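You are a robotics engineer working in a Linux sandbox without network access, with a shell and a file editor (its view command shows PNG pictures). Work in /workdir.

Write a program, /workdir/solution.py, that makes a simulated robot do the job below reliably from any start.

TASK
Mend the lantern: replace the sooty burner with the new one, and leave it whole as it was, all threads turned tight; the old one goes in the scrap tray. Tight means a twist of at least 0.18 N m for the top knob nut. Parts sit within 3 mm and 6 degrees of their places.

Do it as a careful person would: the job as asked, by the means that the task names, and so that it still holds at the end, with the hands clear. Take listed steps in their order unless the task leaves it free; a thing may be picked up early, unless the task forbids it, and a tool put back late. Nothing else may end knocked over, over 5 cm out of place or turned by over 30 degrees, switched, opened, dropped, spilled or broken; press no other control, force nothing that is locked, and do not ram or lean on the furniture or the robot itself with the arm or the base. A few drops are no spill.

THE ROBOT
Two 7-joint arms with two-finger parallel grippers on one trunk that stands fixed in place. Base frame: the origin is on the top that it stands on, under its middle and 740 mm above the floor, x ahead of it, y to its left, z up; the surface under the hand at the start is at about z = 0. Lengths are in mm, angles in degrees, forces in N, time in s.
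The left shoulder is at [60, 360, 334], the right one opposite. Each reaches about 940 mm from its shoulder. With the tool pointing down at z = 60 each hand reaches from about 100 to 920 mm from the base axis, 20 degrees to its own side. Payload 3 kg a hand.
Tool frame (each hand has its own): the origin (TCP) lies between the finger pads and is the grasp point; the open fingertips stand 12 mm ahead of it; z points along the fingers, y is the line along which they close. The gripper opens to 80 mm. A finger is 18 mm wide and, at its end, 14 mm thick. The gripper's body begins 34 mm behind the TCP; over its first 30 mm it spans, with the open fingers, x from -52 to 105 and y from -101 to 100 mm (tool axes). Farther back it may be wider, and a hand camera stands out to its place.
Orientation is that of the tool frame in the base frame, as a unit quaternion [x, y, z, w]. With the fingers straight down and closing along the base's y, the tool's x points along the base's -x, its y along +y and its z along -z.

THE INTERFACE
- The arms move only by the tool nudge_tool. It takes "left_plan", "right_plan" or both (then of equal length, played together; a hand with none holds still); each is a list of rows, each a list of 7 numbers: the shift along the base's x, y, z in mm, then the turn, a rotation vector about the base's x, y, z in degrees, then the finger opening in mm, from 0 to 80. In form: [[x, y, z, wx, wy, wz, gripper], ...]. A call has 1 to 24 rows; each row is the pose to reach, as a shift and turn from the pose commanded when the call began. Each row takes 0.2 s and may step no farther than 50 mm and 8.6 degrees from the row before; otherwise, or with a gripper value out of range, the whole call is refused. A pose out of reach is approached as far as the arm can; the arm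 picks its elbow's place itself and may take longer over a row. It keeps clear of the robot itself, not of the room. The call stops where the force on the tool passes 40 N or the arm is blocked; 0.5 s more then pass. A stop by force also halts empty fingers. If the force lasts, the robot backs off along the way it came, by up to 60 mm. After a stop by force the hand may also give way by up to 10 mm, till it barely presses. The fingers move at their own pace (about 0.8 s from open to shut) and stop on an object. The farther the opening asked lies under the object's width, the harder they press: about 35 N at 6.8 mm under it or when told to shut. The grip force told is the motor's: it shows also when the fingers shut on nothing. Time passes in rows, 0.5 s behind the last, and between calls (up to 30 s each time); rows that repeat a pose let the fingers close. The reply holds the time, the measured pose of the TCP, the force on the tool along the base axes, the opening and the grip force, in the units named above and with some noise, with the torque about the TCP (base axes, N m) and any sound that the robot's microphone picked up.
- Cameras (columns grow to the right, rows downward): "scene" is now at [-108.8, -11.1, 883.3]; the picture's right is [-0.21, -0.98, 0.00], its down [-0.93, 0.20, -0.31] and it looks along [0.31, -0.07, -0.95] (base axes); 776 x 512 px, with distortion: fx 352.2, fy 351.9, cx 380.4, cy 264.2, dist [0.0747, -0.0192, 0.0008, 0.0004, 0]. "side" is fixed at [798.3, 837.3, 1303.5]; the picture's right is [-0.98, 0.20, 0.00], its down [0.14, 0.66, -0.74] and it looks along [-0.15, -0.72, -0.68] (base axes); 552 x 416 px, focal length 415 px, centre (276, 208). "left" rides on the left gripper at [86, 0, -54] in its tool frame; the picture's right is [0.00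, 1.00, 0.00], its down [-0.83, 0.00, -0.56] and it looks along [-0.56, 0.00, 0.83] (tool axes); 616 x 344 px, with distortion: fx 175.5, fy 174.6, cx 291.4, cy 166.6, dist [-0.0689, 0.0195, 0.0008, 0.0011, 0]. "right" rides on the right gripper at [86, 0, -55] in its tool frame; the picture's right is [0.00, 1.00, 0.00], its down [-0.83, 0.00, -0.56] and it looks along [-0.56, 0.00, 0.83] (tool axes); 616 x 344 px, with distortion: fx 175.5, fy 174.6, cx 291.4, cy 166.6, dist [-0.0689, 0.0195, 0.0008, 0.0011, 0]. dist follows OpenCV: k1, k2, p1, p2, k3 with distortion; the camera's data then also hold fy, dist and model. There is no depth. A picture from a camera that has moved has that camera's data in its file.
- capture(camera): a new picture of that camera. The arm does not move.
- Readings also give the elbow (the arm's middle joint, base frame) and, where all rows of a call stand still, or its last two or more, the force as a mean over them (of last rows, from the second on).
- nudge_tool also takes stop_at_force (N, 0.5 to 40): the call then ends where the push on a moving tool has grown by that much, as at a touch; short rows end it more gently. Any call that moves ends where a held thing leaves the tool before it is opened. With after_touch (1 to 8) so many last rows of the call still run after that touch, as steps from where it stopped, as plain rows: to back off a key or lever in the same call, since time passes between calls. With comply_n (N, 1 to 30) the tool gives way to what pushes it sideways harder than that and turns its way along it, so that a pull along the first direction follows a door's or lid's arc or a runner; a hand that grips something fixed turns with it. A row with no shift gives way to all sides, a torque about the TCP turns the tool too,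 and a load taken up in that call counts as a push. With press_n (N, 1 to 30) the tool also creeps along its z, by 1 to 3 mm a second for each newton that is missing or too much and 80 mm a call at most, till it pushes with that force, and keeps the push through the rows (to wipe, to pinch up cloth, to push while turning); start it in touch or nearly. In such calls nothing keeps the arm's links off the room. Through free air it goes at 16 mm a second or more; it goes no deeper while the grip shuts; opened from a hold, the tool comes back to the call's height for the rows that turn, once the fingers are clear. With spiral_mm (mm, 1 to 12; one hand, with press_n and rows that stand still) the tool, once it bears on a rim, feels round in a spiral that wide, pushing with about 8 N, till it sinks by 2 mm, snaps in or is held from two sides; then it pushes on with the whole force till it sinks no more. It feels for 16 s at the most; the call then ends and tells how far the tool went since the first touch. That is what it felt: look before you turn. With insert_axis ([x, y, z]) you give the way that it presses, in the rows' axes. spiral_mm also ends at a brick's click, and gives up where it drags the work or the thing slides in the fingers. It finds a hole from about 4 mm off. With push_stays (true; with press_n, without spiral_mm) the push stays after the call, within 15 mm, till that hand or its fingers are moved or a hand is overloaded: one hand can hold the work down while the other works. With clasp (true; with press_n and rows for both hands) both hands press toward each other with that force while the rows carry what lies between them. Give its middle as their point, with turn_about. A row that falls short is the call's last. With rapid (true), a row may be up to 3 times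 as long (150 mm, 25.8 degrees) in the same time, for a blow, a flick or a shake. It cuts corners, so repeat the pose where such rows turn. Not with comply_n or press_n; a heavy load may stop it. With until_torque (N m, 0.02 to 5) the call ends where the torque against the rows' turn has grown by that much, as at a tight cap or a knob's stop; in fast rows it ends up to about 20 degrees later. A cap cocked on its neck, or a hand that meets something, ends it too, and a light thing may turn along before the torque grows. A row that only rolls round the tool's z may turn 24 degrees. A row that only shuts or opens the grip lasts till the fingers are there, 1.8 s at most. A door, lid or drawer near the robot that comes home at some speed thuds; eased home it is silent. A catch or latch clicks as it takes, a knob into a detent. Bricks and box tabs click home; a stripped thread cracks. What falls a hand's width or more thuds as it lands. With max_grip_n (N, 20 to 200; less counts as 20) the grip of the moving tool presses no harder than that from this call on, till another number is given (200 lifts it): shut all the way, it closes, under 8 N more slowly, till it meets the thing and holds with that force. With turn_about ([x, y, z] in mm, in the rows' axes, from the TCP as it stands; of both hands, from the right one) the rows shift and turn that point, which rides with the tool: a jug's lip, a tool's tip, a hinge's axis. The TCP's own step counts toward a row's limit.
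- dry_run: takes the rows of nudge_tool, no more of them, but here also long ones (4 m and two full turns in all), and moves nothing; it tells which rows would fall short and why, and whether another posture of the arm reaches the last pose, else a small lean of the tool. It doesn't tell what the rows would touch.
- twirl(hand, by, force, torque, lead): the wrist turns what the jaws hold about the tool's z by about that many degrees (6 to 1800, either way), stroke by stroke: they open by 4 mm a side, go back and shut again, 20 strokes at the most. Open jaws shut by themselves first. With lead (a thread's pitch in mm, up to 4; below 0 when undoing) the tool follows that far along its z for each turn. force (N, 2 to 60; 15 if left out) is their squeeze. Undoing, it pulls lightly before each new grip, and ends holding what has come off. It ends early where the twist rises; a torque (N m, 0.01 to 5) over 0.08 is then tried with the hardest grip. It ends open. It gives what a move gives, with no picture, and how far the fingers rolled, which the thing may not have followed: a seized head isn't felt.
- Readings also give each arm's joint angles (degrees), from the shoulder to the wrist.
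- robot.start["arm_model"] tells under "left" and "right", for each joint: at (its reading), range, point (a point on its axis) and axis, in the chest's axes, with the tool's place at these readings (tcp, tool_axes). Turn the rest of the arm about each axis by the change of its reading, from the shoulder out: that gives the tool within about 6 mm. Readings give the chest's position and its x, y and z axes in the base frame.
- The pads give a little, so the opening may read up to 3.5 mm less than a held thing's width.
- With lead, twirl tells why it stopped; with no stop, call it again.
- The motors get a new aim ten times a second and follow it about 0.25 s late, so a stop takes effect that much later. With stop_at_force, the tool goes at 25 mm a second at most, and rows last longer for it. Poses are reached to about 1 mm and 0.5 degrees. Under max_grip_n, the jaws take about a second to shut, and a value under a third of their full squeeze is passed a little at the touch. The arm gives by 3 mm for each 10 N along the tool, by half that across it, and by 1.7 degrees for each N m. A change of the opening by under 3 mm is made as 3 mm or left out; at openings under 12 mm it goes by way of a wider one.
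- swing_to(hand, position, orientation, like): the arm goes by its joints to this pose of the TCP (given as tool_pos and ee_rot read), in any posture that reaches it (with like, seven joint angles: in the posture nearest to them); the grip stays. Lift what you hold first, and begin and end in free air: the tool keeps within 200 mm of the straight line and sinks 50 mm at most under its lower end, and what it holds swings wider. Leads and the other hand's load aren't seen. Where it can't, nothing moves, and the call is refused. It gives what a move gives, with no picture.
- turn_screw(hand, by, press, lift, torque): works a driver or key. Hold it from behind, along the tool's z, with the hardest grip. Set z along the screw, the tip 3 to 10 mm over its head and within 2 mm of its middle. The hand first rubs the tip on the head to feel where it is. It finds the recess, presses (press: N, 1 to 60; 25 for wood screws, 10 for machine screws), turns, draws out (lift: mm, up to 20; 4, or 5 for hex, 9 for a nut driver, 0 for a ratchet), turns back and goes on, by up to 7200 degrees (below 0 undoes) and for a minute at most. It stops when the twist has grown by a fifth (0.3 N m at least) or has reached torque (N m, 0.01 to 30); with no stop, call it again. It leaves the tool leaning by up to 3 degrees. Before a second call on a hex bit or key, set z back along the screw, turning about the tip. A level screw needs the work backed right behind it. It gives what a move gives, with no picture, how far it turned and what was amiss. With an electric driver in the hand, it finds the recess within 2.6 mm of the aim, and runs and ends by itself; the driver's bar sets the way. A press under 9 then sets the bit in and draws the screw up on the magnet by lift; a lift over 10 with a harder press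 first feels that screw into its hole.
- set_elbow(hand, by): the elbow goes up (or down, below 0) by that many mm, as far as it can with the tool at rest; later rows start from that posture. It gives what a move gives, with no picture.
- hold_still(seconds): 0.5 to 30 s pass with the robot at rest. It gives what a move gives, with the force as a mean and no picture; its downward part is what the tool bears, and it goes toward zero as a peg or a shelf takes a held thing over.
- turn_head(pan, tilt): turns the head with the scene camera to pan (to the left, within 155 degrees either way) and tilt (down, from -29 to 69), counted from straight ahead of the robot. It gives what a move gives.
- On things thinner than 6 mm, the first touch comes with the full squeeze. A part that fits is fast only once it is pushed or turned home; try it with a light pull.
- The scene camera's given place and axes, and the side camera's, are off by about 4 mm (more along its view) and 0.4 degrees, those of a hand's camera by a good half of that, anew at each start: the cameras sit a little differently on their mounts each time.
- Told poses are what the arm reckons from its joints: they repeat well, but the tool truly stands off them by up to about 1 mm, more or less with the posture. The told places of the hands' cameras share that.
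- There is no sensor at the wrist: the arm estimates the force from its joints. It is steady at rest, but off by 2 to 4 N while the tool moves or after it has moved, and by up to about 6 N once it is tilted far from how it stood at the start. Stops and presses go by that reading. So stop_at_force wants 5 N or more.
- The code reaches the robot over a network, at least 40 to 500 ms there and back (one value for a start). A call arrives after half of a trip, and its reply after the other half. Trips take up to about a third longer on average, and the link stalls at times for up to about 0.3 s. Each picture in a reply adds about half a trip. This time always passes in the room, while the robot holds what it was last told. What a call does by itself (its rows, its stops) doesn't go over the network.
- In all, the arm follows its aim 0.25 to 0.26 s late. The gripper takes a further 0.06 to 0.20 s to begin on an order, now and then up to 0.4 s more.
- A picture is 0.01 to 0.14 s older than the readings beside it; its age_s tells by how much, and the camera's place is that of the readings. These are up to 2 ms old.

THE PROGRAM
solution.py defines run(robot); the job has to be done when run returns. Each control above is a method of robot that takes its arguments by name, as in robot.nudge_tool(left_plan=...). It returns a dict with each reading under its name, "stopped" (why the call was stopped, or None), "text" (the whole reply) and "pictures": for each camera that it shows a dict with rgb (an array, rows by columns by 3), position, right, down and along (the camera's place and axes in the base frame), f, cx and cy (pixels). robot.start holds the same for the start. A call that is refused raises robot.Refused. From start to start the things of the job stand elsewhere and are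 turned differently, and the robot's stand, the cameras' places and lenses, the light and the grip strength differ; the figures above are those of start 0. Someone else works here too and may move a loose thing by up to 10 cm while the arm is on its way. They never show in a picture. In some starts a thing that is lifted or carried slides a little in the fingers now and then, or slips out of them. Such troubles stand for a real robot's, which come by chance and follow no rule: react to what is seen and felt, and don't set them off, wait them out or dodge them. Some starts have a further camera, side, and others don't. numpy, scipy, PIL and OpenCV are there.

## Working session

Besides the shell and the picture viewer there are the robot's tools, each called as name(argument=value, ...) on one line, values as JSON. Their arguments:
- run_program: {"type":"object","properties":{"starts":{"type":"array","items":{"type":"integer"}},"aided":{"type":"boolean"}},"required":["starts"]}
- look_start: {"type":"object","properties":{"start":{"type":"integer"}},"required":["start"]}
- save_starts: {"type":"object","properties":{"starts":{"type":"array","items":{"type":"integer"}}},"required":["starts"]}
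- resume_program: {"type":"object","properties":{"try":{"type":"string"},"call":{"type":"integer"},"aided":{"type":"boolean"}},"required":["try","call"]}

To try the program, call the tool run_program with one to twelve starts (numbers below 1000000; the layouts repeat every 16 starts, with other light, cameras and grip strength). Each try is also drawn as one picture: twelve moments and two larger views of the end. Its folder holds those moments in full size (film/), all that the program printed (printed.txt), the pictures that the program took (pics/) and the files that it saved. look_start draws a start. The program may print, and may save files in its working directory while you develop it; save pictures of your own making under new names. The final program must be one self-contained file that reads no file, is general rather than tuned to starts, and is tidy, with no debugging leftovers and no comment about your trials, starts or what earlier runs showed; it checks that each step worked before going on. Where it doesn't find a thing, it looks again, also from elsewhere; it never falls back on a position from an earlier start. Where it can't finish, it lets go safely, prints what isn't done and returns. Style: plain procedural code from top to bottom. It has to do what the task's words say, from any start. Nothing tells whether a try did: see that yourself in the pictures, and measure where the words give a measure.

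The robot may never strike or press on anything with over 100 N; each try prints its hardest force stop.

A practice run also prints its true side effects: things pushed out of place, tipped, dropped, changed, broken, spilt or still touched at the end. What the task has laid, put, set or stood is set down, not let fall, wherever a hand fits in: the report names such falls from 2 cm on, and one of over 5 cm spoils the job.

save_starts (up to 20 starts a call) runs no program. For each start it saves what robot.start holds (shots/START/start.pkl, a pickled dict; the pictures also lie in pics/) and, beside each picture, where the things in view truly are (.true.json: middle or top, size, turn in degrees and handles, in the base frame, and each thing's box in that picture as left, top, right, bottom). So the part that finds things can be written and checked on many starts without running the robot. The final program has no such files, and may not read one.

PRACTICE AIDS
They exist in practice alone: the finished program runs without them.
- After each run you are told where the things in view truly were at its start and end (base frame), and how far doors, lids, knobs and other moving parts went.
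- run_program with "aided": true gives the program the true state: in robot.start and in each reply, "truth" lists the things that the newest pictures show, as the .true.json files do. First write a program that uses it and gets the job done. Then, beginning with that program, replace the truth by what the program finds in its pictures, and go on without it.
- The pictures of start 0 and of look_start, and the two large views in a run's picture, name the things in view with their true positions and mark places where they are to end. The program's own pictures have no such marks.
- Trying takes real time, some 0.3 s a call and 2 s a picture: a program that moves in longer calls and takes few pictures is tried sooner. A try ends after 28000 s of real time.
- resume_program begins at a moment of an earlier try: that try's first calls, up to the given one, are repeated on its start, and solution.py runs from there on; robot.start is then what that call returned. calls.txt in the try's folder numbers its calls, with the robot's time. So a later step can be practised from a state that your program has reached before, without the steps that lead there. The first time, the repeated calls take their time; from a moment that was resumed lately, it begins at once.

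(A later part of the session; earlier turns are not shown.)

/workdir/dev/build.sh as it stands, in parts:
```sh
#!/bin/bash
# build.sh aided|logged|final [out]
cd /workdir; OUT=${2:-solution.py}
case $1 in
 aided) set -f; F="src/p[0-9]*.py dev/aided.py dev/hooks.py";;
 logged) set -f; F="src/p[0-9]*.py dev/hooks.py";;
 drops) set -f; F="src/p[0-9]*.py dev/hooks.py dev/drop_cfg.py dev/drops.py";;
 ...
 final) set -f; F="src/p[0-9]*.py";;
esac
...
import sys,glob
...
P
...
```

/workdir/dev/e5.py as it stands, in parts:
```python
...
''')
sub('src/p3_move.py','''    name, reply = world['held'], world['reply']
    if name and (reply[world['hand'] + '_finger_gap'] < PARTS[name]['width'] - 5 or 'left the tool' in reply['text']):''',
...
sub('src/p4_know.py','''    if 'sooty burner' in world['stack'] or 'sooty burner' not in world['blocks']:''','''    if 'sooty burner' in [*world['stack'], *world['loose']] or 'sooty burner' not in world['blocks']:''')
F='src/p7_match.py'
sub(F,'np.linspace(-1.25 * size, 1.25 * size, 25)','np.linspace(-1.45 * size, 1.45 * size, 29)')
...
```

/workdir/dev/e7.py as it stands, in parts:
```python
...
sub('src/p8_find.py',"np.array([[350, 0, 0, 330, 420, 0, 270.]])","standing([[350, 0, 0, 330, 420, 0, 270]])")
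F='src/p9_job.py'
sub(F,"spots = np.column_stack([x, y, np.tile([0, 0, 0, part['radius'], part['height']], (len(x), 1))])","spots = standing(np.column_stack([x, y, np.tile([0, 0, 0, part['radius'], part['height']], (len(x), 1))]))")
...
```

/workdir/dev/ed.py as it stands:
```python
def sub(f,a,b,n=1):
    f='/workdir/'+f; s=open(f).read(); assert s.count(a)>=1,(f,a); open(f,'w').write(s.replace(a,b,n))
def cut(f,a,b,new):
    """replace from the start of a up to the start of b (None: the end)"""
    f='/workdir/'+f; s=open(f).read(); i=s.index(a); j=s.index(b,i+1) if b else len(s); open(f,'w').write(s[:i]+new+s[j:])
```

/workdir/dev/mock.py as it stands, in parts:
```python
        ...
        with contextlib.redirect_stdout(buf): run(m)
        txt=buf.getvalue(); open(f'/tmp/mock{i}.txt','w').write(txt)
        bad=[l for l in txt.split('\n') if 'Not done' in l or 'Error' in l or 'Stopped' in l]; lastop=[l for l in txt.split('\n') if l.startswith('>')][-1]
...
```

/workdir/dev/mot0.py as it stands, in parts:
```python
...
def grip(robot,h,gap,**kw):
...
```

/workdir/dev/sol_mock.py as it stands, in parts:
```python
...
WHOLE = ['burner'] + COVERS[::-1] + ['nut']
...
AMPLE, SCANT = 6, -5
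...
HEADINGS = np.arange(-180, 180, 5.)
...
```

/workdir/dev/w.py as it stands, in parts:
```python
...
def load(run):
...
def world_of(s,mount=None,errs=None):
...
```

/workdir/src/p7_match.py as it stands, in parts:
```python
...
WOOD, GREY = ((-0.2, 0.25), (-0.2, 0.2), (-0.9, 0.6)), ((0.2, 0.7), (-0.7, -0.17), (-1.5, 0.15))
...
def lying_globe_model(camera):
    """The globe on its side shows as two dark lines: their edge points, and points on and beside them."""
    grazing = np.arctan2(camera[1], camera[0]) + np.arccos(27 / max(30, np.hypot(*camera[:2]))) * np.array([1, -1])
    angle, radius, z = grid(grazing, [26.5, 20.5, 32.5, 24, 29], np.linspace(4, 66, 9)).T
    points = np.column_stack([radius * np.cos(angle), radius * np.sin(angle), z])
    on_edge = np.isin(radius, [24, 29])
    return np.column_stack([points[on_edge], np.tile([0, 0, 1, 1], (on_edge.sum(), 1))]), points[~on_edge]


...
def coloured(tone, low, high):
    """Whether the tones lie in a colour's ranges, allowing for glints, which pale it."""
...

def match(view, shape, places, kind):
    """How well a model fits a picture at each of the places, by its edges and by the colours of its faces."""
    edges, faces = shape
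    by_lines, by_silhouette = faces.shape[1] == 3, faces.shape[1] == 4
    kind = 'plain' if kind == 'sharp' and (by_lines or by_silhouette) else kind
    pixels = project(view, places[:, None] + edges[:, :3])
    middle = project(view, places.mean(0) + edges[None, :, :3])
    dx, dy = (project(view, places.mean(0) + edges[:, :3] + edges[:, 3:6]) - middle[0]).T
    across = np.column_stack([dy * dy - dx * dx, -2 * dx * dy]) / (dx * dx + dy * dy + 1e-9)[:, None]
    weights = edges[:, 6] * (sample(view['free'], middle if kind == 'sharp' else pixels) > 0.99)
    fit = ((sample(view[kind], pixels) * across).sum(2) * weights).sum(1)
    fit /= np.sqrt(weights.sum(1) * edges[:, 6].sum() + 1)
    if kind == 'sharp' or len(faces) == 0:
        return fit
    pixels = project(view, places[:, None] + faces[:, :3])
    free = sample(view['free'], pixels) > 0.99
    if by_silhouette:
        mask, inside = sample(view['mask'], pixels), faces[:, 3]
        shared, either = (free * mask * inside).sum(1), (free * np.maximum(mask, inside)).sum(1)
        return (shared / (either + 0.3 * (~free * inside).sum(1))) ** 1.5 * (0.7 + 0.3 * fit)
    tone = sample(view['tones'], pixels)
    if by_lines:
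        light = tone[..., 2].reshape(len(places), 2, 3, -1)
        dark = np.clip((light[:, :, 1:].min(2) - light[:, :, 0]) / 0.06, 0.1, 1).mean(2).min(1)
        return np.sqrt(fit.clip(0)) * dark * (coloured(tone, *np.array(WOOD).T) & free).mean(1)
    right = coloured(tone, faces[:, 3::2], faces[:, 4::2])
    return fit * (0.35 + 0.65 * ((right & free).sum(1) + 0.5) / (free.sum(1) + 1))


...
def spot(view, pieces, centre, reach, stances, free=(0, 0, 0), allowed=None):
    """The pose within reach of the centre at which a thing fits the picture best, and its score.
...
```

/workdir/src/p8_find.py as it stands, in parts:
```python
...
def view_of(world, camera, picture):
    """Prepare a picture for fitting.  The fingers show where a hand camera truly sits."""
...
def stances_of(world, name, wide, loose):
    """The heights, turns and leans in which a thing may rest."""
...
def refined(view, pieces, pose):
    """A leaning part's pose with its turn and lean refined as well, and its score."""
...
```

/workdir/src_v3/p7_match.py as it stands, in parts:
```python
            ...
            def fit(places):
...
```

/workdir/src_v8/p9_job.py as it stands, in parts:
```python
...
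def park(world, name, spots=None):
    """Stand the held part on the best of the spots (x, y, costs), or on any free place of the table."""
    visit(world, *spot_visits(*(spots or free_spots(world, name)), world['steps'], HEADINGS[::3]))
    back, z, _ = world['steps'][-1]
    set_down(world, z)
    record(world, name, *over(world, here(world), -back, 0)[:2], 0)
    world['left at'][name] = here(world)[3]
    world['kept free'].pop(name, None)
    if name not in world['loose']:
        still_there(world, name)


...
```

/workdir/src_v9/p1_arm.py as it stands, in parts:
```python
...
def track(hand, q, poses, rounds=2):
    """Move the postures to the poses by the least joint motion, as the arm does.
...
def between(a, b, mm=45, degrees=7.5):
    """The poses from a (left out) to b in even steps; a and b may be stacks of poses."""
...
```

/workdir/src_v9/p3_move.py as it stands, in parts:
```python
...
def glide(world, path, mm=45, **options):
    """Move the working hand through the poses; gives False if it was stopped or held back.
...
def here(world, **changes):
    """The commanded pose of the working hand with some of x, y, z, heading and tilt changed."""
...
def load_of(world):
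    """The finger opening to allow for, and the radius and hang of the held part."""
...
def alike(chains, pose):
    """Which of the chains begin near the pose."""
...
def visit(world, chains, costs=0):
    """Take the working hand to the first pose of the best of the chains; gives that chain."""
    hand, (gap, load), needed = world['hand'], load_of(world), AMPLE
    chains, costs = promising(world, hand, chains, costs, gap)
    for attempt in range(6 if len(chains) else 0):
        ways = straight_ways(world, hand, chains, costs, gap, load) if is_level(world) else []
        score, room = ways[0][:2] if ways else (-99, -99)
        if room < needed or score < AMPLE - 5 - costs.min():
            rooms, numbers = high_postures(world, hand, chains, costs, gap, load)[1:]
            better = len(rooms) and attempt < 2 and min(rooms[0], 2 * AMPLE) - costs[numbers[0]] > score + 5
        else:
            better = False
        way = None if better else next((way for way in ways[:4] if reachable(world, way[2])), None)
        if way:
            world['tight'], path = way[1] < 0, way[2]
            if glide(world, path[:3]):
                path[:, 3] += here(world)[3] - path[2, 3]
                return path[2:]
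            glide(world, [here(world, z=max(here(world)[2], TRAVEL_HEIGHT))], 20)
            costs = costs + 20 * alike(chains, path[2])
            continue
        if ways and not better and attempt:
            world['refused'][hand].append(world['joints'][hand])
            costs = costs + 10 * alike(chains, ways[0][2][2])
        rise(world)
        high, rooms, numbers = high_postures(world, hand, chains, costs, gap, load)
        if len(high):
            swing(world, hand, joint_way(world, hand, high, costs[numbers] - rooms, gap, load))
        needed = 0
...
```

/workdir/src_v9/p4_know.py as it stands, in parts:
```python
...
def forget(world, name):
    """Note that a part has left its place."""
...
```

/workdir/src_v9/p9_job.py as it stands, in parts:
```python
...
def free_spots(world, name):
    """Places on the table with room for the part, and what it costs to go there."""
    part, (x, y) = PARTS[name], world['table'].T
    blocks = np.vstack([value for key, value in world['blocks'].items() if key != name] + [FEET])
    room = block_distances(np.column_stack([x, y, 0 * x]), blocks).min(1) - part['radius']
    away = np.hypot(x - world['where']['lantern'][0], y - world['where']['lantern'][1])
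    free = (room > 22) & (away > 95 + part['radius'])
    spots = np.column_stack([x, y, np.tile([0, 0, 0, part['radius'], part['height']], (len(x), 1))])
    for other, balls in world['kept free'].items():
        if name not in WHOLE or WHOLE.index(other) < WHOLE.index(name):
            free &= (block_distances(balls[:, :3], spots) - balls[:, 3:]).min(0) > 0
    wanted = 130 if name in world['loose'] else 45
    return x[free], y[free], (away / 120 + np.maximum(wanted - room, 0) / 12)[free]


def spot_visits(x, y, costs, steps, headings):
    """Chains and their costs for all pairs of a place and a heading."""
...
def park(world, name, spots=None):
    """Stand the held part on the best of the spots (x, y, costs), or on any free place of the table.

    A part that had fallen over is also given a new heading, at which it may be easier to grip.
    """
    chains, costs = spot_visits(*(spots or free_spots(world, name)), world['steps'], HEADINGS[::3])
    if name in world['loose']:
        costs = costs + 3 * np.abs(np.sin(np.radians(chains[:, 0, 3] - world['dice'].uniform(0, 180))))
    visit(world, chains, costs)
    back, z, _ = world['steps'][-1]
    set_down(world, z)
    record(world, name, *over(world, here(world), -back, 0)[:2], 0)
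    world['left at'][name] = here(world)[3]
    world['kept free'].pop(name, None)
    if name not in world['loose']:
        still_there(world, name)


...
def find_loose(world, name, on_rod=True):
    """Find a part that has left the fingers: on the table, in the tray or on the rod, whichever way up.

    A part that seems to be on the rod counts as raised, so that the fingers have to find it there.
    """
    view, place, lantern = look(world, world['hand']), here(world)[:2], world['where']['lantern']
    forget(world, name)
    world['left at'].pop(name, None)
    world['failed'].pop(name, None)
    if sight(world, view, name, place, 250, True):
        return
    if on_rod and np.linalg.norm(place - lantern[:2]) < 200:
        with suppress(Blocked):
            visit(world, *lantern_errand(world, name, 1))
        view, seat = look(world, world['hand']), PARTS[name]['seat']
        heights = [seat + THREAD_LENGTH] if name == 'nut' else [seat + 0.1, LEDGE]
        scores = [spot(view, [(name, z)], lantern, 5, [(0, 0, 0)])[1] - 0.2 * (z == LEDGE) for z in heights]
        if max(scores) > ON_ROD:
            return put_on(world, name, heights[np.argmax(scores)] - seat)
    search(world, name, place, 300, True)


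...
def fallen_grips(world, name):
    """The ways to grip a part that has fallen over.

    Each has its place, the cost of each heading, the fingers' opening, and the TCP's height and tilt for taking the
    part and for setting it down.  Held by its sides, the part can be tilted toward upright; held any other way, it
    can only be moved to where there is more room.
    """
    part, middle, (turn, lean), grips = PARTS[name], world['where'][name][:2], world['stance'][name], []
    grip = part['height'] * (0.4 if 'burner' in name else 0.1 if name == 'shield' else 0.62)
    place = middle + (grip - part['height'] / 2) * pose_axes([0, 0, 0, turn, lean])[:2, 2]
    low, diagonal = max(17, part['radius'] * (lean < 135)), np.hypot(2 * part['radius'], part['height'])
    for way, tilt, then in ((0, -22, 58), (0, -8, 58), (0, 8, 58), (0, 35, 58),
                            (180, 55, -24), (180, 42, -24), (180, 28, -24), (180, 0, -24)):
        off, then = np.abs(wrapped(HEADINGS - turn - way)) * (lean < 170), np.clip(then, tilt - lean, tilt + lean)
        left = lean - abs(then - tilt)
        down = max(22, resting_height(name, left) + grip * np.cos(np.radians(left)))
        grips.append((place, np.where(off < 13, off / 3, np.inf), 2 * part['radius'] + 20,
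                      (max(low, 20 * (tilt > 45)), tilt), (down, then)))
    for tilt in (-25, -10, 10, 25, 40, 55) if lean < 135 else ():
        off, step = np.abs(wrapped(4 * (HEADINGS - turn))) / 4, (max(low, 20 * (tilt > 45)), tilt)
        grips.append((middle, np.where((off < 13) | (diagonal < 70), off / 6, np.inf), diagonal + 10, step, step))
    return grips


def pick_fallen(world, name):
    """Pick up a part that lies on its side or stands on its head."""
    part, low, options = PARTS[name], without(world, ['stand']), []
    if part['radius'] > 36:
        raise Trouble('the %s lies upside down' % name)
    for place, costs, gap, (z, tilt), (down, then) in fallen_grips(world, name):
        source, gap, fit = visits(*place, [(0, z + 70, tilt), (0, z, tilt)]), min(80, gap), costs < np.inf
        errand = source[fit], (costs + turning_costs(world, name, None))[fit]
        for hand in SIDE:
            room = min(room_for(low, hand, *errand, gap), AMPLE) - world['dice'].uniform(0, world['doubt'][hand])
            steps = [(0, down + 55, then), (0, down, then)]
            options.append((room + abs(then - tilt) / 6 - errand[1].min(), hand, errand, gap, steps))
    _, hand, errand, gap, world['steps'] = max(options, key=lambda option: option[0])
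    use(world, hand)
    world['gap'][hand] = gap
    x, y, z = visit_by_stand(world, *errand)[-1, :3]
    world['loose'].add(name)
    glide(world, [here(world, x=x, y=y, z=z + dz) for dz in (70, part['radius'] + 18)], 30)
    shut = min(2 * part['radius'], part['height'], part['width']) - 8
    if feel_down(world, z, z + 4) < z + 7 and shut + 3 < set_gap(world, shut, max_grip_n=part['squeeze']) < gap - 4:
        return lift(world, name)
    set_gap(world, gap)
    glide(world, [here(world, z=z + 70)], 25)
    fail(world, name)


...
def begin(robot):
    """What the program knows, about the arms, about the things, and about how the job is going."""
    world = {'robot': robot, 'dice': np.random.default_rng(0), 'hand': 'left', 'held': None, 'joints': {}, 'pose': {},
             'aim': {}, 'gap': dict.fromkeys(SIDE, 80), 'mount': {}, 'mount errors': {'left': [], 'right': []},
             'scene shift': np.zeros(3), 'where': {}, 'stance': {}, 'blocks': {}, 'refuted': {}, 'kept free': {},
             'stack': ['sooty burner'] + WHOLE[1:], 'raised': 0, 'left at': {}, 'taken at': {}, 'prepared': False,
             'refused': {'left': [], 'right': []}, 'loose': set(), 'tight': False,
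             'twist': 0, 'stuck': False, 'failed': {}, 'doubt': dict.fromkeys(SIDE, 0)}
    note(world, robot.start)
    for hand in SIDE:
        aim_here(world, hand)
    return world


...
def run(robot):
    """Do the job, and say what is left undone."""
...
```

```bash
cd /workdir/dev; cat > e1.py <<'E'
from ed import *
f='src/p7_match.py'
sub(f,'[26.5, 20.5, 32.5, 24, 29]','[26.5, 32.5, 20.5, 13, 5, 24, 29]')
sub(f,'"""The globe on its side shows as two dark lines: their edge points, and points on and beside them."""','"""The globe on its side shows as two lines: their edge points, and points on, outside and between them."""')
cut(f,"    if by_lines:\n","    right = coloured(tone","""    if by_lines:
        return np.sqrt(fit.clip(0)) * like_glass(tone.reshape(len(places), 2, 5, -1, 3)) * free.mean(1)
""")
sub(f,'''def match(view, shape, places, kind):''','''def like_glass(tone):
    """How much the tones at the lying globe's points look like two dark lines on wood with a grey sheen between."""
    line, outside, inside = tone[:, :, 0], tone[:, :, 1], tone[:, :, 2:]
    dark = (np.minimum(outside, inside[:, :, 0]) - line)[..., 2] / 0.14
    sheen = (inside.mean((1, 2, 3)) - outside.mean(2).min(1))[:, 0] / 0.06
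    wood = coloured(outside, *np.array(WOOD).T).mean(2).max(1)
    return dark.clip(0.1, 1).mean(2).min(1) * sheen.clip(0.2, 1) * wood


def match(view, shape, places, kind):''')
E
python3 e1.py; OMP_NUM_THREADS=1 python3 u15.py
```

```text
 0 12 right near 0.72 err   2 turn    0 upr 0.26 | wide 0.63 err   2 lean 90
 1 12 right near 0.30 err  10 turn  -12 upr 0.17 | wide 0.25 err   1 lean 90
 2 12 right near 0.44 err   3 turn   -6 upr 0.21 | wide 0.38 err   3 lean 90
 3 12 right near 0.36 err   3 turn   -6 upr 0.17 | wide 0.31 err   4 lean 90
 4 12 right near 0.38 err   9 turn   -9 upr 0.22 | wide 0.30 err   4 lean 90
 5 12 scene near 0.31 err  16 turn   -0 upr 0.18 | wide 0.23 err 191 lean 0
 6 11 right near 0.79 err   7 turn   -2 upr 0.18 | wide 0.79 err   7 lean 90
 7 11 right near 0.11 err  77 turn   82 upr 0.14 | wide 0.32 err 265 lean 90
 8 11 right near 0.28 err  17 turn   -4 upr 0.18 | wide 0.25 err  46 lean 0
 9 11 right near 0.08 err  78 turn  -15 upr 0.08 | wide 0.27 err  90 lean 0
10 11 right near 0.74 err   3 turn    1 upr 0.18 | wide 0.29 err  18 lean 90
11 11 right near 0.56 err   3 turn    0 upr 0.15 | wide 0.46 err   7 lean 90
12 331 right near 0.76 err   4 turn    1 upr 0.06 | wide 0.76 err   4 lean 90
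13 331 scene near 0.26 err  20 turn    3 upr 0.16 | wide 0.29 err 271 lean 0
14 331 scene near 0.48 err  20 turn    3 upr 0.19 | wide 0.48 err  20 lean 90
15 331 right near 0.73 err   3 turn   -2 upr 0.19 | wide 0.73 err   3 lean 90
16 331 right near 0.75 err   0 turn   -2 upr 0.22 | wide 0.76 err   1 lean 90
17 402 right near 0.71 err   7 turn   -0 upr 0.32 | wide 0.71 err   7 lean 90
18 402 right near 0.18 err  33 turn    3 upr 0.31 | wide 0.21 err 282 lean 0
19 402 left  near 0.46 err   2 turn   -3 upr 0.27 | wide 0.46 err   2 lean 90
20 402 left  near 0.48 err   6 turn   -0 upr 0.22 | wide 0.51 err   3 lean 90
21 402 scene near 0.48 err   7 turn    0 upr 0.15 | wide 0.55 err   2 lean 90
22 402 scene near 0.48 err   4 turn    3 upr 0.18 | wide 0.48 err   4 lean 90
23 407 left  near 0.82 err   2 turn    2 upr 0.30 | wide 0.82 err   2 lean 90
24 407 left  near 0.75 err   4 turn   -0 upr 0.30 | wide 0.77 err   2 lean 90
25 407 left  near 0.80 err   0 turn    1 upr 0.18 | wide 0.80 err   0 lean 90
26 407 left  near 0.81 err   2 turn    1 upr 0.37 | wide 0.81 err   2 lean 90
27 407 scene near 0.06 err  78 turn   49 upr 0.08 | wide 0.33 err 256 lean 0
28 407 scene near 0.40 err  11 turn   -3 upr 0.25 | wide 0.40 err  12 lean 90
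29 408 left  near 0.33 err   8 turn   -5 upr 0.13 | wide 0.23 err 213 lean 0
30 408 left  near 0.31 err   2 turn   -5 upr 0.09 | wide 0.34 err 229 lean 0
31 408 scene near 0.26 err   8 turn   -6 upr 0.12 | wide 0.24 err 312 lean 0
32 408 scene near 0.27 err  10 turn   -8 upr 0.04 | wide 0.21 err 311 lean 0
33 408 right near 0.26 err   6 turn   -6 upr 0.37 | wide 0.28 err 195 lean 0
34 408 scene near 0.25 err  17 turn   -8 upr 0.14 | wide 0.23 err 310 lean 0
```

```bash
cd /workdir/dev; cat > u17.py <<'E'
from w import *
from multiprocessing import Pool
def one(run):
    out=[]
    for s in load(run):
        t=s['T'].get('lantern globe')
        if t and (t['tilt']<5 or t['tilt']>175) and t['centre'][2]<40 and s['held'] is None and ('globe' in s['label'] or s['camera']=='scene') and len(out)<4:
            w=world_of(s); forget(w,'globe'); v=view_of(w,s['camera'],s['picture']); c=np.array(t['centre']); st=stances_of(w,'globe',0,1)
            p,a=spot(v,[('globe',0)],c,60,[x for x in st if x[2]==90]); p,a=refined(v,[('globe',0)],p); u=spot(v,[('globe',0)],c,40,st[:1])[1]
            out.append('%s/%s %.2f:%.2f'%(s['camera'][0],s['label'][:2],u,a))
    return run[:3]+run[9:]+' '+'  '.join(out)
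print('\n'.join(Pool(2).map(one,sorted(r.split('/')[-1] for r in glob.glob('../runs/03[367]_*')))))
E
OMP_NUM_THREADS=1 python3 u17.py
```

```text
0331 
03311 
03312 r/vi 0.53:0.15  s/vi 0.49:0.12  r/fi 0.51:0.15  r/in 0.60:0.23
0333 l/pa 0.71:0.18  s/vi 0.80:0.12
0338 
0339 
036208 l/pa 0.74:0.22  r/ta 0.73:0.14
036212 l/pa 0.59:0.27  s/se 0.53:0.17  s/re 0.53:0.20  s/se 0.51:0.19
036214 l/pa 0.65:0.21  l/ta 0.65:0.16
036320 l/pa 0.81:0.12  r/ta 0.76:0.18
036321 l/pa 0.73:0.18  l/ta 0.72:0.18
036323 l/pa 0.79:0.18  l/ta 0.80:0.16
036324 r/pa 0.61:0.31  l/ta 0.69:0.19
036326 l/pa 0.69:0.20  l/ta 0.68:0.20
036329 l/pa 0.73:0.17  l/ta 0.71:0.12
036330 l/pa 0.59:0.23  l/ta 0.60:0.31
036331 r/pa 0.59:0.19  r/ta 0.65:0.18
036333 r/pa 0.77:0.25  l/ta 0.76:0.26
037401 
037402 
037403 l/vi 0.23:0.11  s/vi 0.24:0.14  l/fi 0.21:0.03  l/se 0.55:0.21
037405 
037407 
037408 
```

```bash
cd /workdir; grep -h -B5 "left the tool" runs/037_start40[3578]/log.txt | grep -v TRUTH | sed 's/ F\[.*q\[/ q[/' | cut -c1-170; sed -n 292,322p runs/037_start408/log.txt | sed 's/ Tz.*q\[[^]]*\]//' | cut -c1-130
```

```text
  #157 t314 swing l n0 [ 181.4 -185.5  294. ] h154 t7 g28.0 q[  0  25  82 118 -19  61  64]  
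  #158 t316 swing l n0 [ 373.7 -168.4  319.8] h173 t5 g28.0 q[ -2  16  62 112  -3  52  53]  
  #159 t320 swing l n0 [260.4  39.9 329.6] h90 t0 g28.0 q[ 30 -33  26 148  15  63 -45]  
  #161 t322 nudge l n6 [259.4  20.  135.9] h90 t-0 g28.0 q[ 25  -4  36 158   5  25 -34]  
  #162 t324 nudge l n9 [259.9  19.7 126.5] h90 t58 g28.0 q[ 38  32  32 117 -28  96  -1]  
  #163 t325 nudge l n2 [260.   20.4 100.3] h90 t58 g19.9 q[ 39  35  31 117 -30  94   0] {'stop_': 12} ['heard: thud', 'stopped in row 2 (left hand): the held thing left t
--
  #350 t664 nudge r n1 [303.4 -73.9  16.6] h145 t-22 g49.0 q[-55 -43 132 152  55  14  63]  
  #351 t665 nudge r n3 [303.3 -74.4  57. ] h145 t-22 g49.0 q[-44 -40 119 155  49  19  66]  
> park chimney
  #352 dry: right hand would fall short: row 4, 5 (row 4: the arm would meet the robot's body; short by 58.0 mm and 0.0 degrees; no clear posture reaches the last pose fr
  #354 t668 nudge r n15 [300.  -70.7 244.9] h146 t-21 g21.0 q[ -6 -51  68 156  33  52  65]  ['heard: thud', 'stopped in row 7 (right hand): the held thing left the tool; 
--
  #481 t910 nudge r n1 [ 181.9 -288.1   47.8] h-160 t55 g56.0 q[ 21  15   4 163   4  57   1]  
  #482 t912 nudge r n6 [ 181.9 -288.5   19.9] h-160 t55 g56.0 q[ 21  22   3 161   4  52   1]  
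  #483 t914 nudge r n1 [ 181.9 -288.5   19.9] h-160 t55 g41.4 q[ 21  21   3 161   4  52   1]  
  #484 t915 nudge r n3 [ 181.6 -288.6   60.2] h-160 t55 g41.4 q[ 21  12   4 164   4  60   1]  
> park mantle
  #486 t918 nudge r n13 [ 181.7 -288.7  245.4] h-160 t55 g18.2 q[ 21 -27   4 162   5  99   2]  ['heard: thud', 'stopped in row 6 (right hand): the held thing left the too
--
> park mantle
  #416 t779 nudge l n12 [ 199.4 -199.4  157.9] h-30 t-10 g42.2 q[  22   36   57  114  -28   55 -117]  
  #417 t783 nudge l n2 [ 199.6 -199.3   71.4] h-30 t-10 g42.2 q[  28   45   48  113  -36   48 -114] {'stop_': 12} 
  #418 t785 nudge l n2 [ 199.4 -199.3   32.7] h-30 t-10 g42.2 q[  31   49   44  112  -39   45 -112] {'stop_': 12} 
  #419 t786 nudge l n3 [ 199.6 -199.4   28.5] h-30 t-10 g42.2 q[  31   50   44  112  -39   45 -112]  
  #420 t790 nudge l n13 [ 200.2 -199.9   13.5] h-30 t-10 g36.0 q[  32   51   42  111  -40   43 -112]  ['stopped in row 12 (left hand): the held thing left the tool; the c
> pick_fallen chimney
  #273 t512 nudge l n15 [ 216.3 -182.6  245.2] h41 t-8 g70.5 F[ 0  1 -2]  
  #274 t515 nudge l n11 [ 214.1 -182.7  245.7] h-38 t-21 g70.5 F[ 1  1 -2]  
  #275 t517 nudge l n5 [ 214.5 -182.   127.2] h-45 t-22 g70.5 F[ 1  2 -1]  
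  #276 t519 nudge l n1 [ 214.6 -182.1   87.6] h-45 t-22 g70.5 F[1 0 0] {'stop_': 12} 
  #277 t520 nudge l n1 [ 214.6 -182.3   59.8] h-45 t-22 g70.5 F[1 2 1] {'stop_': 12} 
  #278 t521 nudge l n1 [ 214.6 -182.5   55.7] h-45 t-22 g70.5 F[2 0 1]  
  #279 t523 nudge l n8 [ 214.7 -181.8   17.3] h-45 t-22 g70.5 F[0 1 0]  
  #280 t525 nudge l n1 [ 214.8 -181.7   17.3] h-45 t-22 g48.5 F[0 1 0]  
      TRUTH slotted chimney [ 248. -195.   26.] -> [ 213. -181.   12.] tilt 180 yaw -76.0
  #281 t526 nudge l n3 [ 214.2 -181.8   56.9] h-45 t-22 g48.5 F[ 1  0 -1]  
> park chimney
  #283 t532 nudge l n24 [ 239.8 -220.3  251.9] h-45 t58 g48.5 F[-1  1 -1]  
  #284 t533 nudge l n2 [ 240.3 -220.3  166.2] h-45 t58 g48.5 F[-1  1  0]  
  #285 t537 nudge l n2 [ 239.8 -220.3   80.8] h-45 t58 g48.5 F[-1  2 -1] {'stop_': 12} 
  #286 t539 nudge l n2 [ 240.1 -221.1   42.1] h-45 t58 g48.5 F[-2  3  2] {'stop_': 12} 
  #287 t540 nudge l n3 [ 240.3 -220.5   37.9] h-45 t58 g48.5 F[-1  2  0]  
  #288 t543 nudge l n13 [ 239.8 -220.6   28.1] h-45 t58 g48.5 F[-1  1  2]  ['touch']
  #289 t544 nudge l n3 [ 239.9 -220.6   28.1] h-45 t58 g48.5 F[-1  1  2]  ['touch']
  #290 t545 nudge l n1 [ 239.9 -220.5   28. ] h-45 t58 g73.5 F[-1  1  1]  
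      TRUTH slotted chimney [ 242. -226.   27.] -> [ 241. -216.   24.] tilt 90 yaw -135.0
  #291 t546 nudge l n3 [ 239.6 -220.5   80.7] h-45 t58 g73.5 F[ 0  2 -2]  
> inspect chimney
  #293 t551 nudge l n17 [ 240.3 -221.1  164. ] h-10 t5 g60.4 F[ 0  0 -1]  
  #294 t554 nudge l n2 [ 240.4 -220.5   83.1] h-10 t5 g60.4 F[0 1 0] {'stop_': 12} 
  #297 t559 nudge l n16 [ 240.7 -220.6  163.6] h-70 t5 g60.4 F[0 0 0]  
  #298 t562 nudge l n2 [ 239.8 -220.5   83. ] h-70 t5 g60.4 F[-2  0 -1] {'stop_': 12} 
> search chimney 300 True
  #301 t568 nudge l n8 [ 240.9 -220.3  328.9] h-60 t25 g60.4 F[-1  0 -1]  
    FIT left chimney 0.63 [ 232.1 -208.9   25.   316.4   90. ] true [ 241.  -216.    12.5]
SETBACK Missed('chimney')
```

```bash
cd /workdir/dev && cat > e1.py <<'E'
from ed import *
f='src/p9_job.py'
sub(f,'''    """Stand the held part on the best of the spots (x, y, costs), or on any free place of the table.

    A part that had fallen over is also given a new heading, at which it may be easier to grip.
    """
    chains, costs = spot_visits(*(spots or free_spots(world, name)), world['steps'], HEADINGS[::3])
    if name in world['loose']:
        costs = costs + 3 * np.abs(np.sin(np.radians(chains[:, 0, 3] - world['dice'].uniform(0, 180))))
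    visit(world, chains, costs)
''','''    """Stand the held part on the best of the spots (x, y, costs), or on any free place of the table."""
    visit(world, *spot_visits(*(spots or free_spots(world, name)), world['steps'], HEADINGS[::3]))
''')
sub(f,'''    """Places on the table with room for the part, and what it costs to go there."""
''','''    """Places on the table with room for the part, and what it costs to go there.

    A part that had fallen over wants more room, and a place where it has not lain before.
    """
''')
sub(f,'''    wanted = 130 if name in world['loose'] else 45
    return x[free], y[free], (away / 120 + np.maximum(wanted - room, 0) / 12)[free]
''','''    costs = away / 120 + np.maximum((130 if name in world['loose'] else 45) - room, 0) / 12
    for place in world['lain at'].get(name, []) if name in world['loose'] else ():
        costs += 8 * (np.hypot(x - place[0], y - place[1]) < 60)
    return x[free], y[free], costs[free]
''')
sub(f,'''    world['loose'].add(name)
    glide(world, [here(world, x=x, y=y, z=z + dz)''','''    world['loose'].add(name)
    world['lain at'].setdefault(name, []).append((x, y))
    glide(world, [here(world, x=x, y=y, z=z + dz)''')
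sub(f,"'loose': set(), 'tight': False,","'loose': set(), 'lain at': {}, 'tight': False,")
sub(f,"(diagonal < 70), off / 6,","(diagonal < 70), off / 3,")
sub(f,'''    if on_rod and np.linalg.norm(place - lantern[:2]) < 200:
''','''    fits = WHOLE.index(name.replace('sooty ', '')) == len(world['stack'])
    if on_rod and fits and np.linalg.norm(place - lantern[:2]) < 200:
''')
f='src/p3_move.py'
sub(f,'''    """Take the working hand to the first pose of the best of the chains; gives that chain."""
    hand, (gap, load), needed = world['hand'], load_of(world), AMPLE
''','''    """Take the working hand to the first pose of the best of the chains; gives that chain.

    Once the hand has been held back, it feels its way down.
    """
    hand, (gap, load), needed, wary = world['hand'], load_of(world), AMPLE, any(world['doubt'].values())
''')
sub(f,"world['tight'], path = way[1] < 0, way[2]","world['tight'], path = wary or way[1] < 0, way[2]")
sub(f,"            costs = costs + 20 * alike(chains, path[2])\n","            costs, wary = costs + 20 * alike(chains, path[2]), True\n")
E
python3 e1.py; cd ..; dev/build.sh aided dev/sol_mock.py; cd dev; (OMP_NUM_THREADS=1 python3 mock.py 2 0 1 2 3 4 5 6 7 8 9 10 11 12 13 14 15 > /tmp/m2.txt &  OMP_NUM_THREADS=1 python3 mock.py 3 15 14 13 12 11 10 9 8 7 6 5 4 3 2 1 0 > /tmp/m3.txt; wait) 2>&1 | tail; cat /tmp/m2.txt /tmp/m3.txt | cut -d' ' -f1,3,10-15,20-
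```

```text
2130 dev/sol_mock.py
0 1159 worst (-6, 'stand8:-6', 19) setbacks 0 [] 
1 754 worst (-8, 'self8-2:-8', 22) setbacks 0 [] 
2 862 worst (-4, 'self8-2:-4', 24) setbacks 0 [] 
3 757 worst (-3, 'stand8:-3', 20) setbacks 0 [] 
4 840 worst (-2, 'q4:-2', 230) setbacks 0 [] 
5 804 worst (6, 'q4:6', 22) setbacks 0 [] 
6 850 worst (-1, 'q4:-1', 22) setbacks 0 [] 
7 760 worst (0, 'q4:0', 206) setbacks 0 [] 
8 783 worst (-3, 'stand8:-3', 24) setbacks 0 [] 
9 739 worst (4, 'q4:4', 293) setbacks 0 [] 
10 1131 worst (-7, 'self8-2:-7', 22) setbacks 0 [] 
11 838 worst (-2, 'leaflet5:-2', 19) setbacks 0 [] 
12 797 worst (-8, 'q2:-8', 400) setbacks 0 [] 
13 773 worst (5, 'q4:5', 213) setbacks 0 [] 
14 887 worst (-3, 'q7:-3', 427) setbacks 0 [] 
15 786 worst (-6, 'stand8:-6', 19) setbacks 0 [] 
15 798 worst (-6, 'stand8:-6', 19) setbacks 0 [] 
14 860 worst (0, 'q7:0', 424) setbacks 0 [] 
13 768 worst (2, 'q4:2', 303) setbacks 0 [] 
12 749 worst (5, 'mast5z410r22:5', 386) setbacks 0 [] 
11 716 worst (-2, 'self8-2:-2', 14) setbacks 0 [] 
10 1133 worst (-7, 'self8-2:-7', 22) setbacks 0 [] 
9 757 worst (4, 'room4:4', 215) setbacks 0 [] 
8 738 worst (-3, 'stand8:-3', 24) setbacks 0 [] 
7 786 worst (0, 'q4:0', 209) setbacks 0 [] 
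6 1119 worst (-1, 'q4:-1', 299) setbacks 0 [] 
5 803 worst (7, 'q4:7', 22) setbacks 0 [] 
4 833 worst (-2, 'q4:-2', 227) setbacks 0 [] 
3 765 worst (-3, 'stand8:-3', 20) setbacks 0 [] 
2 896 worst (-4, 'self8-2:-4', 23) setbacks 0 [] 
1 738 worst (-8, 'self8-2:-8', 22) setbacks 0 [] 
0 1215 worst (-107, 'room4:-107', 486) setbacks 0 [] 
```

```bash
cd /workdir/dev && cat > u18.py <<'E'
from w import *
import re
rows=[]
for f in sorted(glob.glob('../runs/03[0456]*/log.txt')):
    prev={}; op=''
    for l in open(f):
        if l.startswith('> '): op=l[2:].strip()
        m=re.match(r'  #(\d+) t(\d+) (\w+) ([lr]) n(\d+) \[([^\]]*)\] h(\S+) t(\S+) .* q\[([^\]]*)\]',l)
        if not m: continue
        h='left' if m[4]=='l' else 'right'; pose=np.r_[np.array(m[6].split(),float),float(m[7]),float(m[8])]; q=np.array(m[9].split(),float)
        if m[3]=='nudge' and h in prev:
            p0,q0=prev[h]; d=pose-p0
            if abs(d[2])>35 and np.abs(d[[0,1,3,4]]).max()<3:
                r=q0[None]; e=99
                for p in between(p0,pose,10): r,ee=track(h,r,p[None],4); e=min(e,ee[0])
                rows.append((e,np.abs(r[0]-q).max(),np.abs(q-q0).max(),f[8:-8],op,m[1],d[2]))
        prev[h]=(pose,q)
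rows.sort(); print(len(rows))
for r in rows[:22]: print('ease %.0f err %.0f moved %.0f'%r[:3],*r[3:6],round(r[6]))
E=np.array([r[:2] for r in rows]); print([ (a,int(((E[:,0]>=a)&(E[:,0]<a+10)).sum()),E[(E[:,0]>=a)&(E[:,0]<a+10),1].max().round()) for a in (0,10,20,30,40)])
E
python3 u18.py
```

```text
3101
ease -20 err 4 moved 68 035_start215 park nut 104 55
ease -19 err 30 moved 59 035_start215 seat_nut 87 391 272
ease -15 err 2 moved 47 034_start103 park nut 96 55
ease -13 err 2 moved 39 035_start215 park nut 101 -37
ease -12 err 2 moved 33 035_start215 take nut 390 40
ease -12 err 1 moved 45 035_start215 take nut 388 -50
ease -12 err 75 moved 98 035_start215 take shade 106 172
ease -12 err 4 moved 19 034_start110 seat_nut 87 417 37
ease -12 err 1 moved 22 036_start324 seat_nut 87 455 36
ease -11 err 3 moved 33 034_start103 park nut 93 -40
ease -11 err 1 moved 37 035_start218 park shield 223 85
ease -9 err 2 moved 28 034_start103 take nut 327 40
ease -9 err 27 moved 46 035_start215 take nut 382 -87
ease -9 err 24 moved 44 035_start215 take nut 370 -87
ease -5 err 1 moved 32 035_start218 take shield 222 80
ease -4 err 1 moved 14 035_start213 seat_nut 87 454 37
ease -2 err 1 moved 24 034_start114 scrap sooty burner 238 55
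ease -1 err 1 moved 64 030_start0 thread shield 369 270
ease -0 err 1 moved 45 034_start114 rest left 240 239
ease -0 err 1 moved 14 035_start222 seat_nut 87 507 38
ease 1 err 3 moved 39 035_start222 take nut 429 -86
ease 1 err 1 moved 19 035_start218 take shield 219 -52
[(0, 66, np.float64(40.0)), (10, 370, np.float64(5.0)), (20, 757, np.float64(4.0)), (30, 871, np.float64(5.0)), (40, 682, np.float64(74.0))]
```

```bash
cd /workdir; g(){ grep -E "^  #($2) " runs/$1/log.txt | sed 's/ g[0-9].*q\[/ q[/' | cut -c1-150; echo; }; g 035_start215 "9[6-9]|10[0-7]"; g 034_start103 "9[0-8]"; g 035_start218 "21[6-9]|22[0-4]"; g 030_start0 "36[0-9]"; g 034_start114 "23[2-9]|240"
```

```text
  #97 t192 nudge r n10 [ 318.8 -201.1  159.2] h60 t0 q[ -95   44  112  168  -58   49 -169]  
  #98 t196 nudge r n2 [ 319.9 -200.3   73.4] h60 t0 q[ -55    5   77  171  -30    9 -188] {'stop_': 12} 
  #99 t197 nudge r n2 [ 319.9 -200.8   72.2] h60 t0 q[ -52    5   74  171  -30    9 -188] {'stop_': 12} ["stopped in row 1 (right hand): the arm was b
  #100 t198 nudge r n3 [ 319.8 -200.9   68.8] h60 t0 q[ -39    5   61  171  -29    8 -189]  
  #101 t204 nudge r n24 [ 319.7 -200.9   31.8] h60 t0 q[  -8   16   22  163  -68    6 -158]  
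  #102 t207 nudge r n14 [ 319.8 -200.7   17.7] h60 t0 q[  -4   20   17  160  -78    6 -149]  ['touch']
  #103 t208 nudge r n1 [ 319.7 -200.7   17.7] h60 t0 q[  -4   20   17  160  -78    6 -149]  
  #104 t210 nudge r n3 [ 319.5 -200.9   72.8] h60 t0 q[ -37    1   66  172  -10    7 -202]  
  #106 t215 nudge r n4 [ 319.8 -200.5  244.3] h60 t0 q[  60  -44  -32  167  -28   55 -188]  
  #107 t220 swing r n0 [204.5  44.3 329.7] h-70 t30 q[ 71  -5   6 123 -15  88 -29]  

  #90 dry: right hand would fall short: row 4 (row 4: the arm would meet the robot's body; short by 33.0 mm and 0.0 degrees; no clear posture reaches 
  #92 t188 nudge r n11 [ 321.5 -178.7   73.9] h60 t-0 q[ -44    8   69  168  -38   12 -178]  
  #93 t189 nudge r n2 [ 321.3 -179.2   33.9] h60 t-0 q[ -18   19   36  161  -71   12 -153]  
  #94 t192 nudge r n16 [ 321.2 -179.4   17.7] h60 t-0 q[ -14   23   31  158  -79   12 -146]  ['touch']
  #95 t194 nudge r n1 [ 321.3 -179.3   17.5] h60 t-0 q[ -13   23   30  158  -79   12 -146]  
  #96 t195 nudge r n3 [ 321.4 -180.1   72.5] h60 t0 q[ -39    6   64  168  -32   10 -183]  
  #98 t200 nudge r n8 [ 391.8 -179.4  330.6] h60 t-0 q[ -98   45  133  146  -33   71 -183]  

  #216 t354 nudge l n1 [  85.3 -199.3  245.3] h-70 t30 q[   7   11   77  137  -60   20 -115]  
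  #218 t355 nudge l n1 [  85.8 -199.   245.2] h-70 t30 q[   7   11   77  137  -60   20 -115]  
  #219 t356 nudge l n2 [  86.2 -197.8  193.2] h-70 t30 q[ 23  19  60 135 -79  21 -99]  
  #220 t358 nudge l n6 [  86.5 -198.3  165.6] h-70 t30 q[ 28  24  56 133 -88  22 -93]  
  #221 t359 nudge l n1 [  86.3 -198.2  165.1] h-70 t30 q[ 28  24  56 133 -88  22 -93]  
  #222 t361 nudge l n6 [  86.6 -198.2  245.3] h-70 t30 q[   9    9   75  138  -56   18 -117]  
  #223 t364 nudge l n6 [  86.5 -197.5  330. ] h-70 t30 q[ -22   20  112  135  -54   34 -123]  
  #224 swing_to REFUSED it found no way there; nothing moved [ 388.1 -249.6  379.7] [38. 18. 21. 95. 26. 56. 22.]
  #224 t369 swing l n0 [ 459.6 -123.4  358.2] h95 t-27 q[-32  15  83 120  -4  33 -35]  

  #360 t633 swing l n0 [160.   60.3 329.5] h165 t30 q[ 11 -38  42 144  36  97  19]  
  #362 t636 nudge l n7 [160.3  59.   76.1] h165 t30 q[  0  14  60 157  15  39  32]  
  #364 t637 nudge l n1 [160.   59.1  75.7] h165 t30 q[  0  14  60 157  15  38  32]  
  #365 t638 nudge l n1 [160.4  59.   48.5] h165 t30 q[  6  21  51 156   8  33  36]  
  #366 t640 nudge l n6 [160.2  59.4  20.6] h165 t30 q[ 12  26  44 155   3  29  39]  
  #367 t641 nudge l n1 [160.3  59.4  20.6] h165 t30 q[ 12  26  44 155   3  29  39]  
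  #368 t643 nudge l n3 [159.9  59.7  60.6] h165 t30 q[  3  18  55 157  11  35  35]  
  #369 t645 nudge l n8 [160.2  59.2 330.1] h165 t30 q[  7 -40  44 143  38  99  18]  

  #232 t410 nudge l n7 [243.7 215.4 130.7] h100 t38 q[ -1 -15  56 164  -7  58 -25]  
  #234 t411 nudge l n1 [251.3 212.6 129.7] h100 t38 q[ -3 -14  56 163  -9  58 -24]  
  #235 t413 nudge l n4 [252.2 212.3  52.6] h100 t38 q[-10  17  53 159 -43  55   4]  
  #236 t416 nudge l n16 [251.5 212.3  37.3] h100 t38 q[ -8  21  49 158 -48  55   8]  ['touch']
  #237 t417 nudge l n1 [251.5 212.3  37.3] h100 t38 q[ -8  21  49 158 -48  55   8]  
  #238 t418 nudge l n3 [251.5 212.4  92.3] h100 t38 q[-15   0  63 162 -24  54 -11]  
  #240 t421 nudge l n7 [251.2 213.  331. ] h100 t38 q[  8 -45  40 152   0  93 -49]  
```

```bash
cd /workdir/dev && python3 -c "
from ed import *
sub('src/p1_arm.py','[:, 0]) / 2 - 24)','[:, 0]) / 2 - 33)')"; cd ..; dev/build.sh aided dev/sol_mock.py; cd dev; (OMP_NUM_THREADS=1 timeout 560 python3 mock.py 1 0 4 6 10 1 2 3 5 7 8 9 11 12 13 14 15 > /tmp/m2.txt &  OMP_NUM_THREADS=1 timeout 560 python3 mock.py 3 0 4 6 10 15 14 13 12 11 9 8 7 5 3 2 1 > /tmp/m3.txt; wait) 2>&1 | tail; cat /tmp/m2.txt /tmp/m3.txt | cut -d' ' -f1,3,10-15,20-
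```

```text
2130 dev/sol_mock.py
0 902 worst (-6, 'stand8:-6', 20) setbacks 0 [] 
4 862 worst (-2, 'q4:-2', 228) setbacks 0 [] 
6 1080 worst (-4, 'other8-1:-4', 710) setbacks 0 [] 
10 1160 worst (-9, 'self8-2:-9', 22) setbacks 0 [] 
1 775 worst (-11, 'self8-2:-11', 22) setbacks 0 [] 
2 777 worst (-6, 'self8-2:-6', 23) setbacks 0 [] 
3 860 worst (-3, 'stand8:-3', 20) setbacks 0 [] 
5 922 worst (-5, 'q7:-5', 106) setbacks 0 [] 
7 760 worst (0, 'q4:0', 210) setbacks 0 [] 
8 1067 worst (-3, 'stand8:-3', 24) setbacks 0 [] 
9 749 worst (6, 'chimney8:6', 224) setbacks 0 [] 
11 731 worst (-2, 'self8-2:-2', 14) setbacks 0 [] 
12 819 worst (7, 'q4:7', 313) setbacks 0 [] 
13 772 worst (4, 'q7:4', 307) setbacks 0 [] 
0 1191 worst (-6, 'stand8:-6', 20) setbacks 0 [] 
4 850 worst (-4, 'other8-2:-4', 351) setbacks 0 [] 
6 1177 worst (-1, 'other8-2:-1', 263) setbacks 0 [] 
10 1182 worst (-9, 'self8-2:-9', 22) setbacks 3 [] 
15 790 worst (-7, 'stand8:-7', 20) setbacks 0 [] 
14 900 worst (1, 'leaflet8:1', 329) setbacks 0 [] 
13 774 worst (1, 'q4:1', 314) setbacks 0 [] 
12 777 worst (3, 'room4:3', 106) setbacks 0 [] 
11 710 worst (-2, 'self8-2:-2', 14) setbacks 0 [] 
9 756 worst (7, 'room4:7', 204) setbacks 0 [] 
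8 745 worst (-3, 'stand8:-3', 24) setbacks 0 [] 
7 769 worst (0, 'q4:0', 209) setbacks 0 [] 
5 833 worst (2, 'room4:2', 90) setbacks 0 [] 
```

```bash
cd /workdir/dev && grep -B2 SETBACK /tmp/mock10.txt | cut -c1-120; python3 -c "
from ed import *
sub('src/p1_arm.py','[:, 0]) / 2 - 33)','[:, 0]) - 60)')"; cd ..; dev/build.sh aided dev/sol_mock.py; cd dev; (OMP_NUM_THREADS=1 timeout 560 python3 mock.py 1 0 4 6 10 1 2 3 5 7 8 9 11 12 13 14 15 > /tmp/m2.txt &  OMP_NUM_THREADS=1 timeout 560 python3 mock.py 3 0 4 6 10 15 14 13 12 11 9 8 7 5 3 2 1 > /tmp/m3.txt; wait) 2>&1 | tail; cat /tmp/m2.txt /tmp/m3.txt | cut -d' ' -f1,3,10-15,20-
```

```text
  #258 t378 nudge l n4 [  74.5 -208.7  247.5] h-65 t30 g39.1 F[0 0 0] Tz0.00 q[  6  67  96 132 -99  72 -99]  
> park shade
SETBACK Blocked('the left arm found no clear way')
> park shade
SETBACK Blocked('the left arm found no clear way')
> park shade
SETBACK Blocked('the left arm found no clear way')
2130 dev/sol_mock.py
0 877 worst (-6, 'stand8:-6', 19) setbacks 0 [] 
4 860 worst (-2, 'q4:-2', 228) setbacks 0 [] 
6 1086 worst (-4, 'other8-1:-4', 715) setbacks 0 [] 
10 1139 worst (-7, 'self8-2:-7', 22) setbacks 0 [] 
1 791 worst (-8, 'self8-2:-8', 22) setbacks 0 [] 
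2 800 worst (-4, 'self8-2:-4', 23) setbacks 0 [] 
3 856 worst (-4, 'q4:-4', 238) setbacks 0 [] 
5 828 worst (2, 'self8-2:2', 14) setbacks 0 [] 
7 766 worst (0, 'q4:0', 209) setbacks 0 [] 
8 1099 worst (-17, 'room4:-17', 307) setbacks 0 [] 
9 758 worst (5, 'q1:5', 138) setbacks 0 [] 
11 731 worst (-2, 'self8-2:-2', 14) setbacks 0 [] 
12 753 worst (6, 'leaflet5:6', 153) setbacks 0 [] 
13 758 worst (5, 'q4:5', 342) setbacks 0 [] 
14 805 worst (-3, 'q7:-3', 419) setbacks 0 [] 
0 1176 worst (-6, 'stand8:-6', 19) setbacks 0 [] 
4 883 worst (-1, 'q4:-1', 240) setbacks 3 [] 
6 1116 worst (-1, 'q4:-1', 298) setbacks 0 [] 
10 1146 worst (-7, 'self8-1:-7', 368) setbacks 3 [] 
15 798 worst (-7, 'stand8:-7', 20) setbacks 0 [] 
14 863 worst (0, 'q7:0', 408) setbacks 0 [] 
13 765 worst (2, 'q4:2', 300) setbacks 0 [] 
12 753 worst (1, 'room4:1', 337) setbacks 0 [] 
11 717 worst (-2, 'self8-2:-2', 14) setbacks 0 [] 
9 746 worst (6, 'room4:6', 218) setbacks 0 [] 
8 738 worst (-3, 'stand8:-3', 24) setbacks 0 [] 
7 780 worst (0, 'q4:0', 213) setbacks 0 [] 
5 803 worst (7, 'q4:7', 22) setbacks 0 [] 
3 738 worst (-3, 'stand8:-3', 20) setbacks 0 [] 
```

```bash
cd /workdir/dev && python3 -c "
from ed import *
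sub('src/p1_arm.py','[:, 0]) - 60)','[:, 0]) - 55)')"; cd ..; dev/build.sh aided dev/sol_mock.py; sed 's|\[:, 0\]) - 55)|[:, 0]) / 2 - 24)|' dev/sol_mock.py > dev/sol_mock_b.py; sed "s|sol_mock.py|sol_mock_b.py|; s|/tmp/mock{i}|/tmp/mockb{i}|" dev/mock.py > dev/mock_b.py; cd dev
nohup sh -c 'for s in 1 3 4 5 6 7; do OMP_NUM_THREADS=1 python3 mock.py $s 0 4 6 8 10; done' > /tmp/ma.txt 2>&1 &
nohup sh -c 'for s in 1 3 4 5 6 7; do OMP_NUM_THREADS=1 python3 mock_b.py $s 0 4 6 8 10; done' > /tmp/mb.txt 2>&1 &
sleep 570; wc -l /tmp/ma.txt
```

```text
2130 dev/sol_mock.py
16 /tmp/ma.txt
```

```bash
sleep 570; paste <(cut -d' ' -f1,3,11-15,20- /tmp/ma.txt) <(cut -d' ' -f1,3,11-15,20- /tmp/mb.txt) | column -t -s$'\t'
```

```text
bash: column: command not found
```

```bash
paste <(cut -d' ' -f1,3,12,15,20- /tmp/ma.txt) <(cut -d' ' -f3,12,15,20- /tmp/mb.txt) | tr -d "',[]"
```

```text
0 960 stand8:-6 0  	895 room4:-107 0  
4 850 q4:-2 0  	857 q4:-2 0  
6 1088 room4:-12 0  	1093 other8-1:-4 0  
8 1079 stand8:-3 0  	1076 room4:-18 0  
10 1152 self8-2:-7 0  	1148 self8-2:-7 0  
0 1200 stand8:-6 0  	1215 room4:-107 0  
4 846 other8-2:-5 0  	833 q4:-2 0  
6 1116 q4:-1 0  	1119 q4:-1 0  
8 743 stand8:-3 0  	738 stand8:-3 0  
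10 1135 self8-2:-7 0  	1133 self8-2:-7 0  
0 955 stand8:-6 0  	968 stand8:-6 0  
4 870 other8-2:-7 3  	860 q4:-2 3  
6 75 q4:5 30 Stopped: there were too many setbacks Not done: the old burner is not in the scrap tray; the burner is not on the lantern > let_go_safely	75 q4:5 30 Stopped: there were too many setbacks Not done: the old burner is not in the scrap tray; the burner is not on the lantern > let_go_safely
8 737 stand8:-4 0  	738 stand8:-4 0  
10 75 self8-2:-7 30 Stopped: there were too many setbacks Not done: the old burner is not in the scrap tray; the burner is not on the lantern > let_go_safely	75 self8-2:-7 30 Stopped: there were too many setbacks Not done: the old burner is not in the scrap tray; the burner is not on the lantern > let_go_safely
0 949 stand8:-6 0  	964 stand8:-6 0  
4 848 q4:-2 3  	855 q4:-2 3  
6 893 q4:-2 0  	884 q4:0 0  
8 1082 stand8:-4 0  	1079 stand8:-4 0  
10 922 self8-2:-7 0  	919 self8-2:-7 0  
0 1004 stand8:-6 0  	978 stand8:-6 0  
4 768 q4:-2 0  	765 q4:-2 0  
6 874 self8-2:-6 0  	869 self8-2:-6 0  
8 857 stand8:-5 0  	850 stand8:-5 0  
10 961 self8-2:-7 0  	957 self8-2:-7 0  
0 996 stand8:-6 0  	930 stand8:-6 0  
4 942 room3:-5 0  	945 room3:-5 0  
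6 964 self8-2:-4 0  	904 q4:0 0  
8 780 stand8:-3 0  	768 stand8:-3 0  
10 960 self8-2:-7 0  	966 self8-2:-9 0  
```

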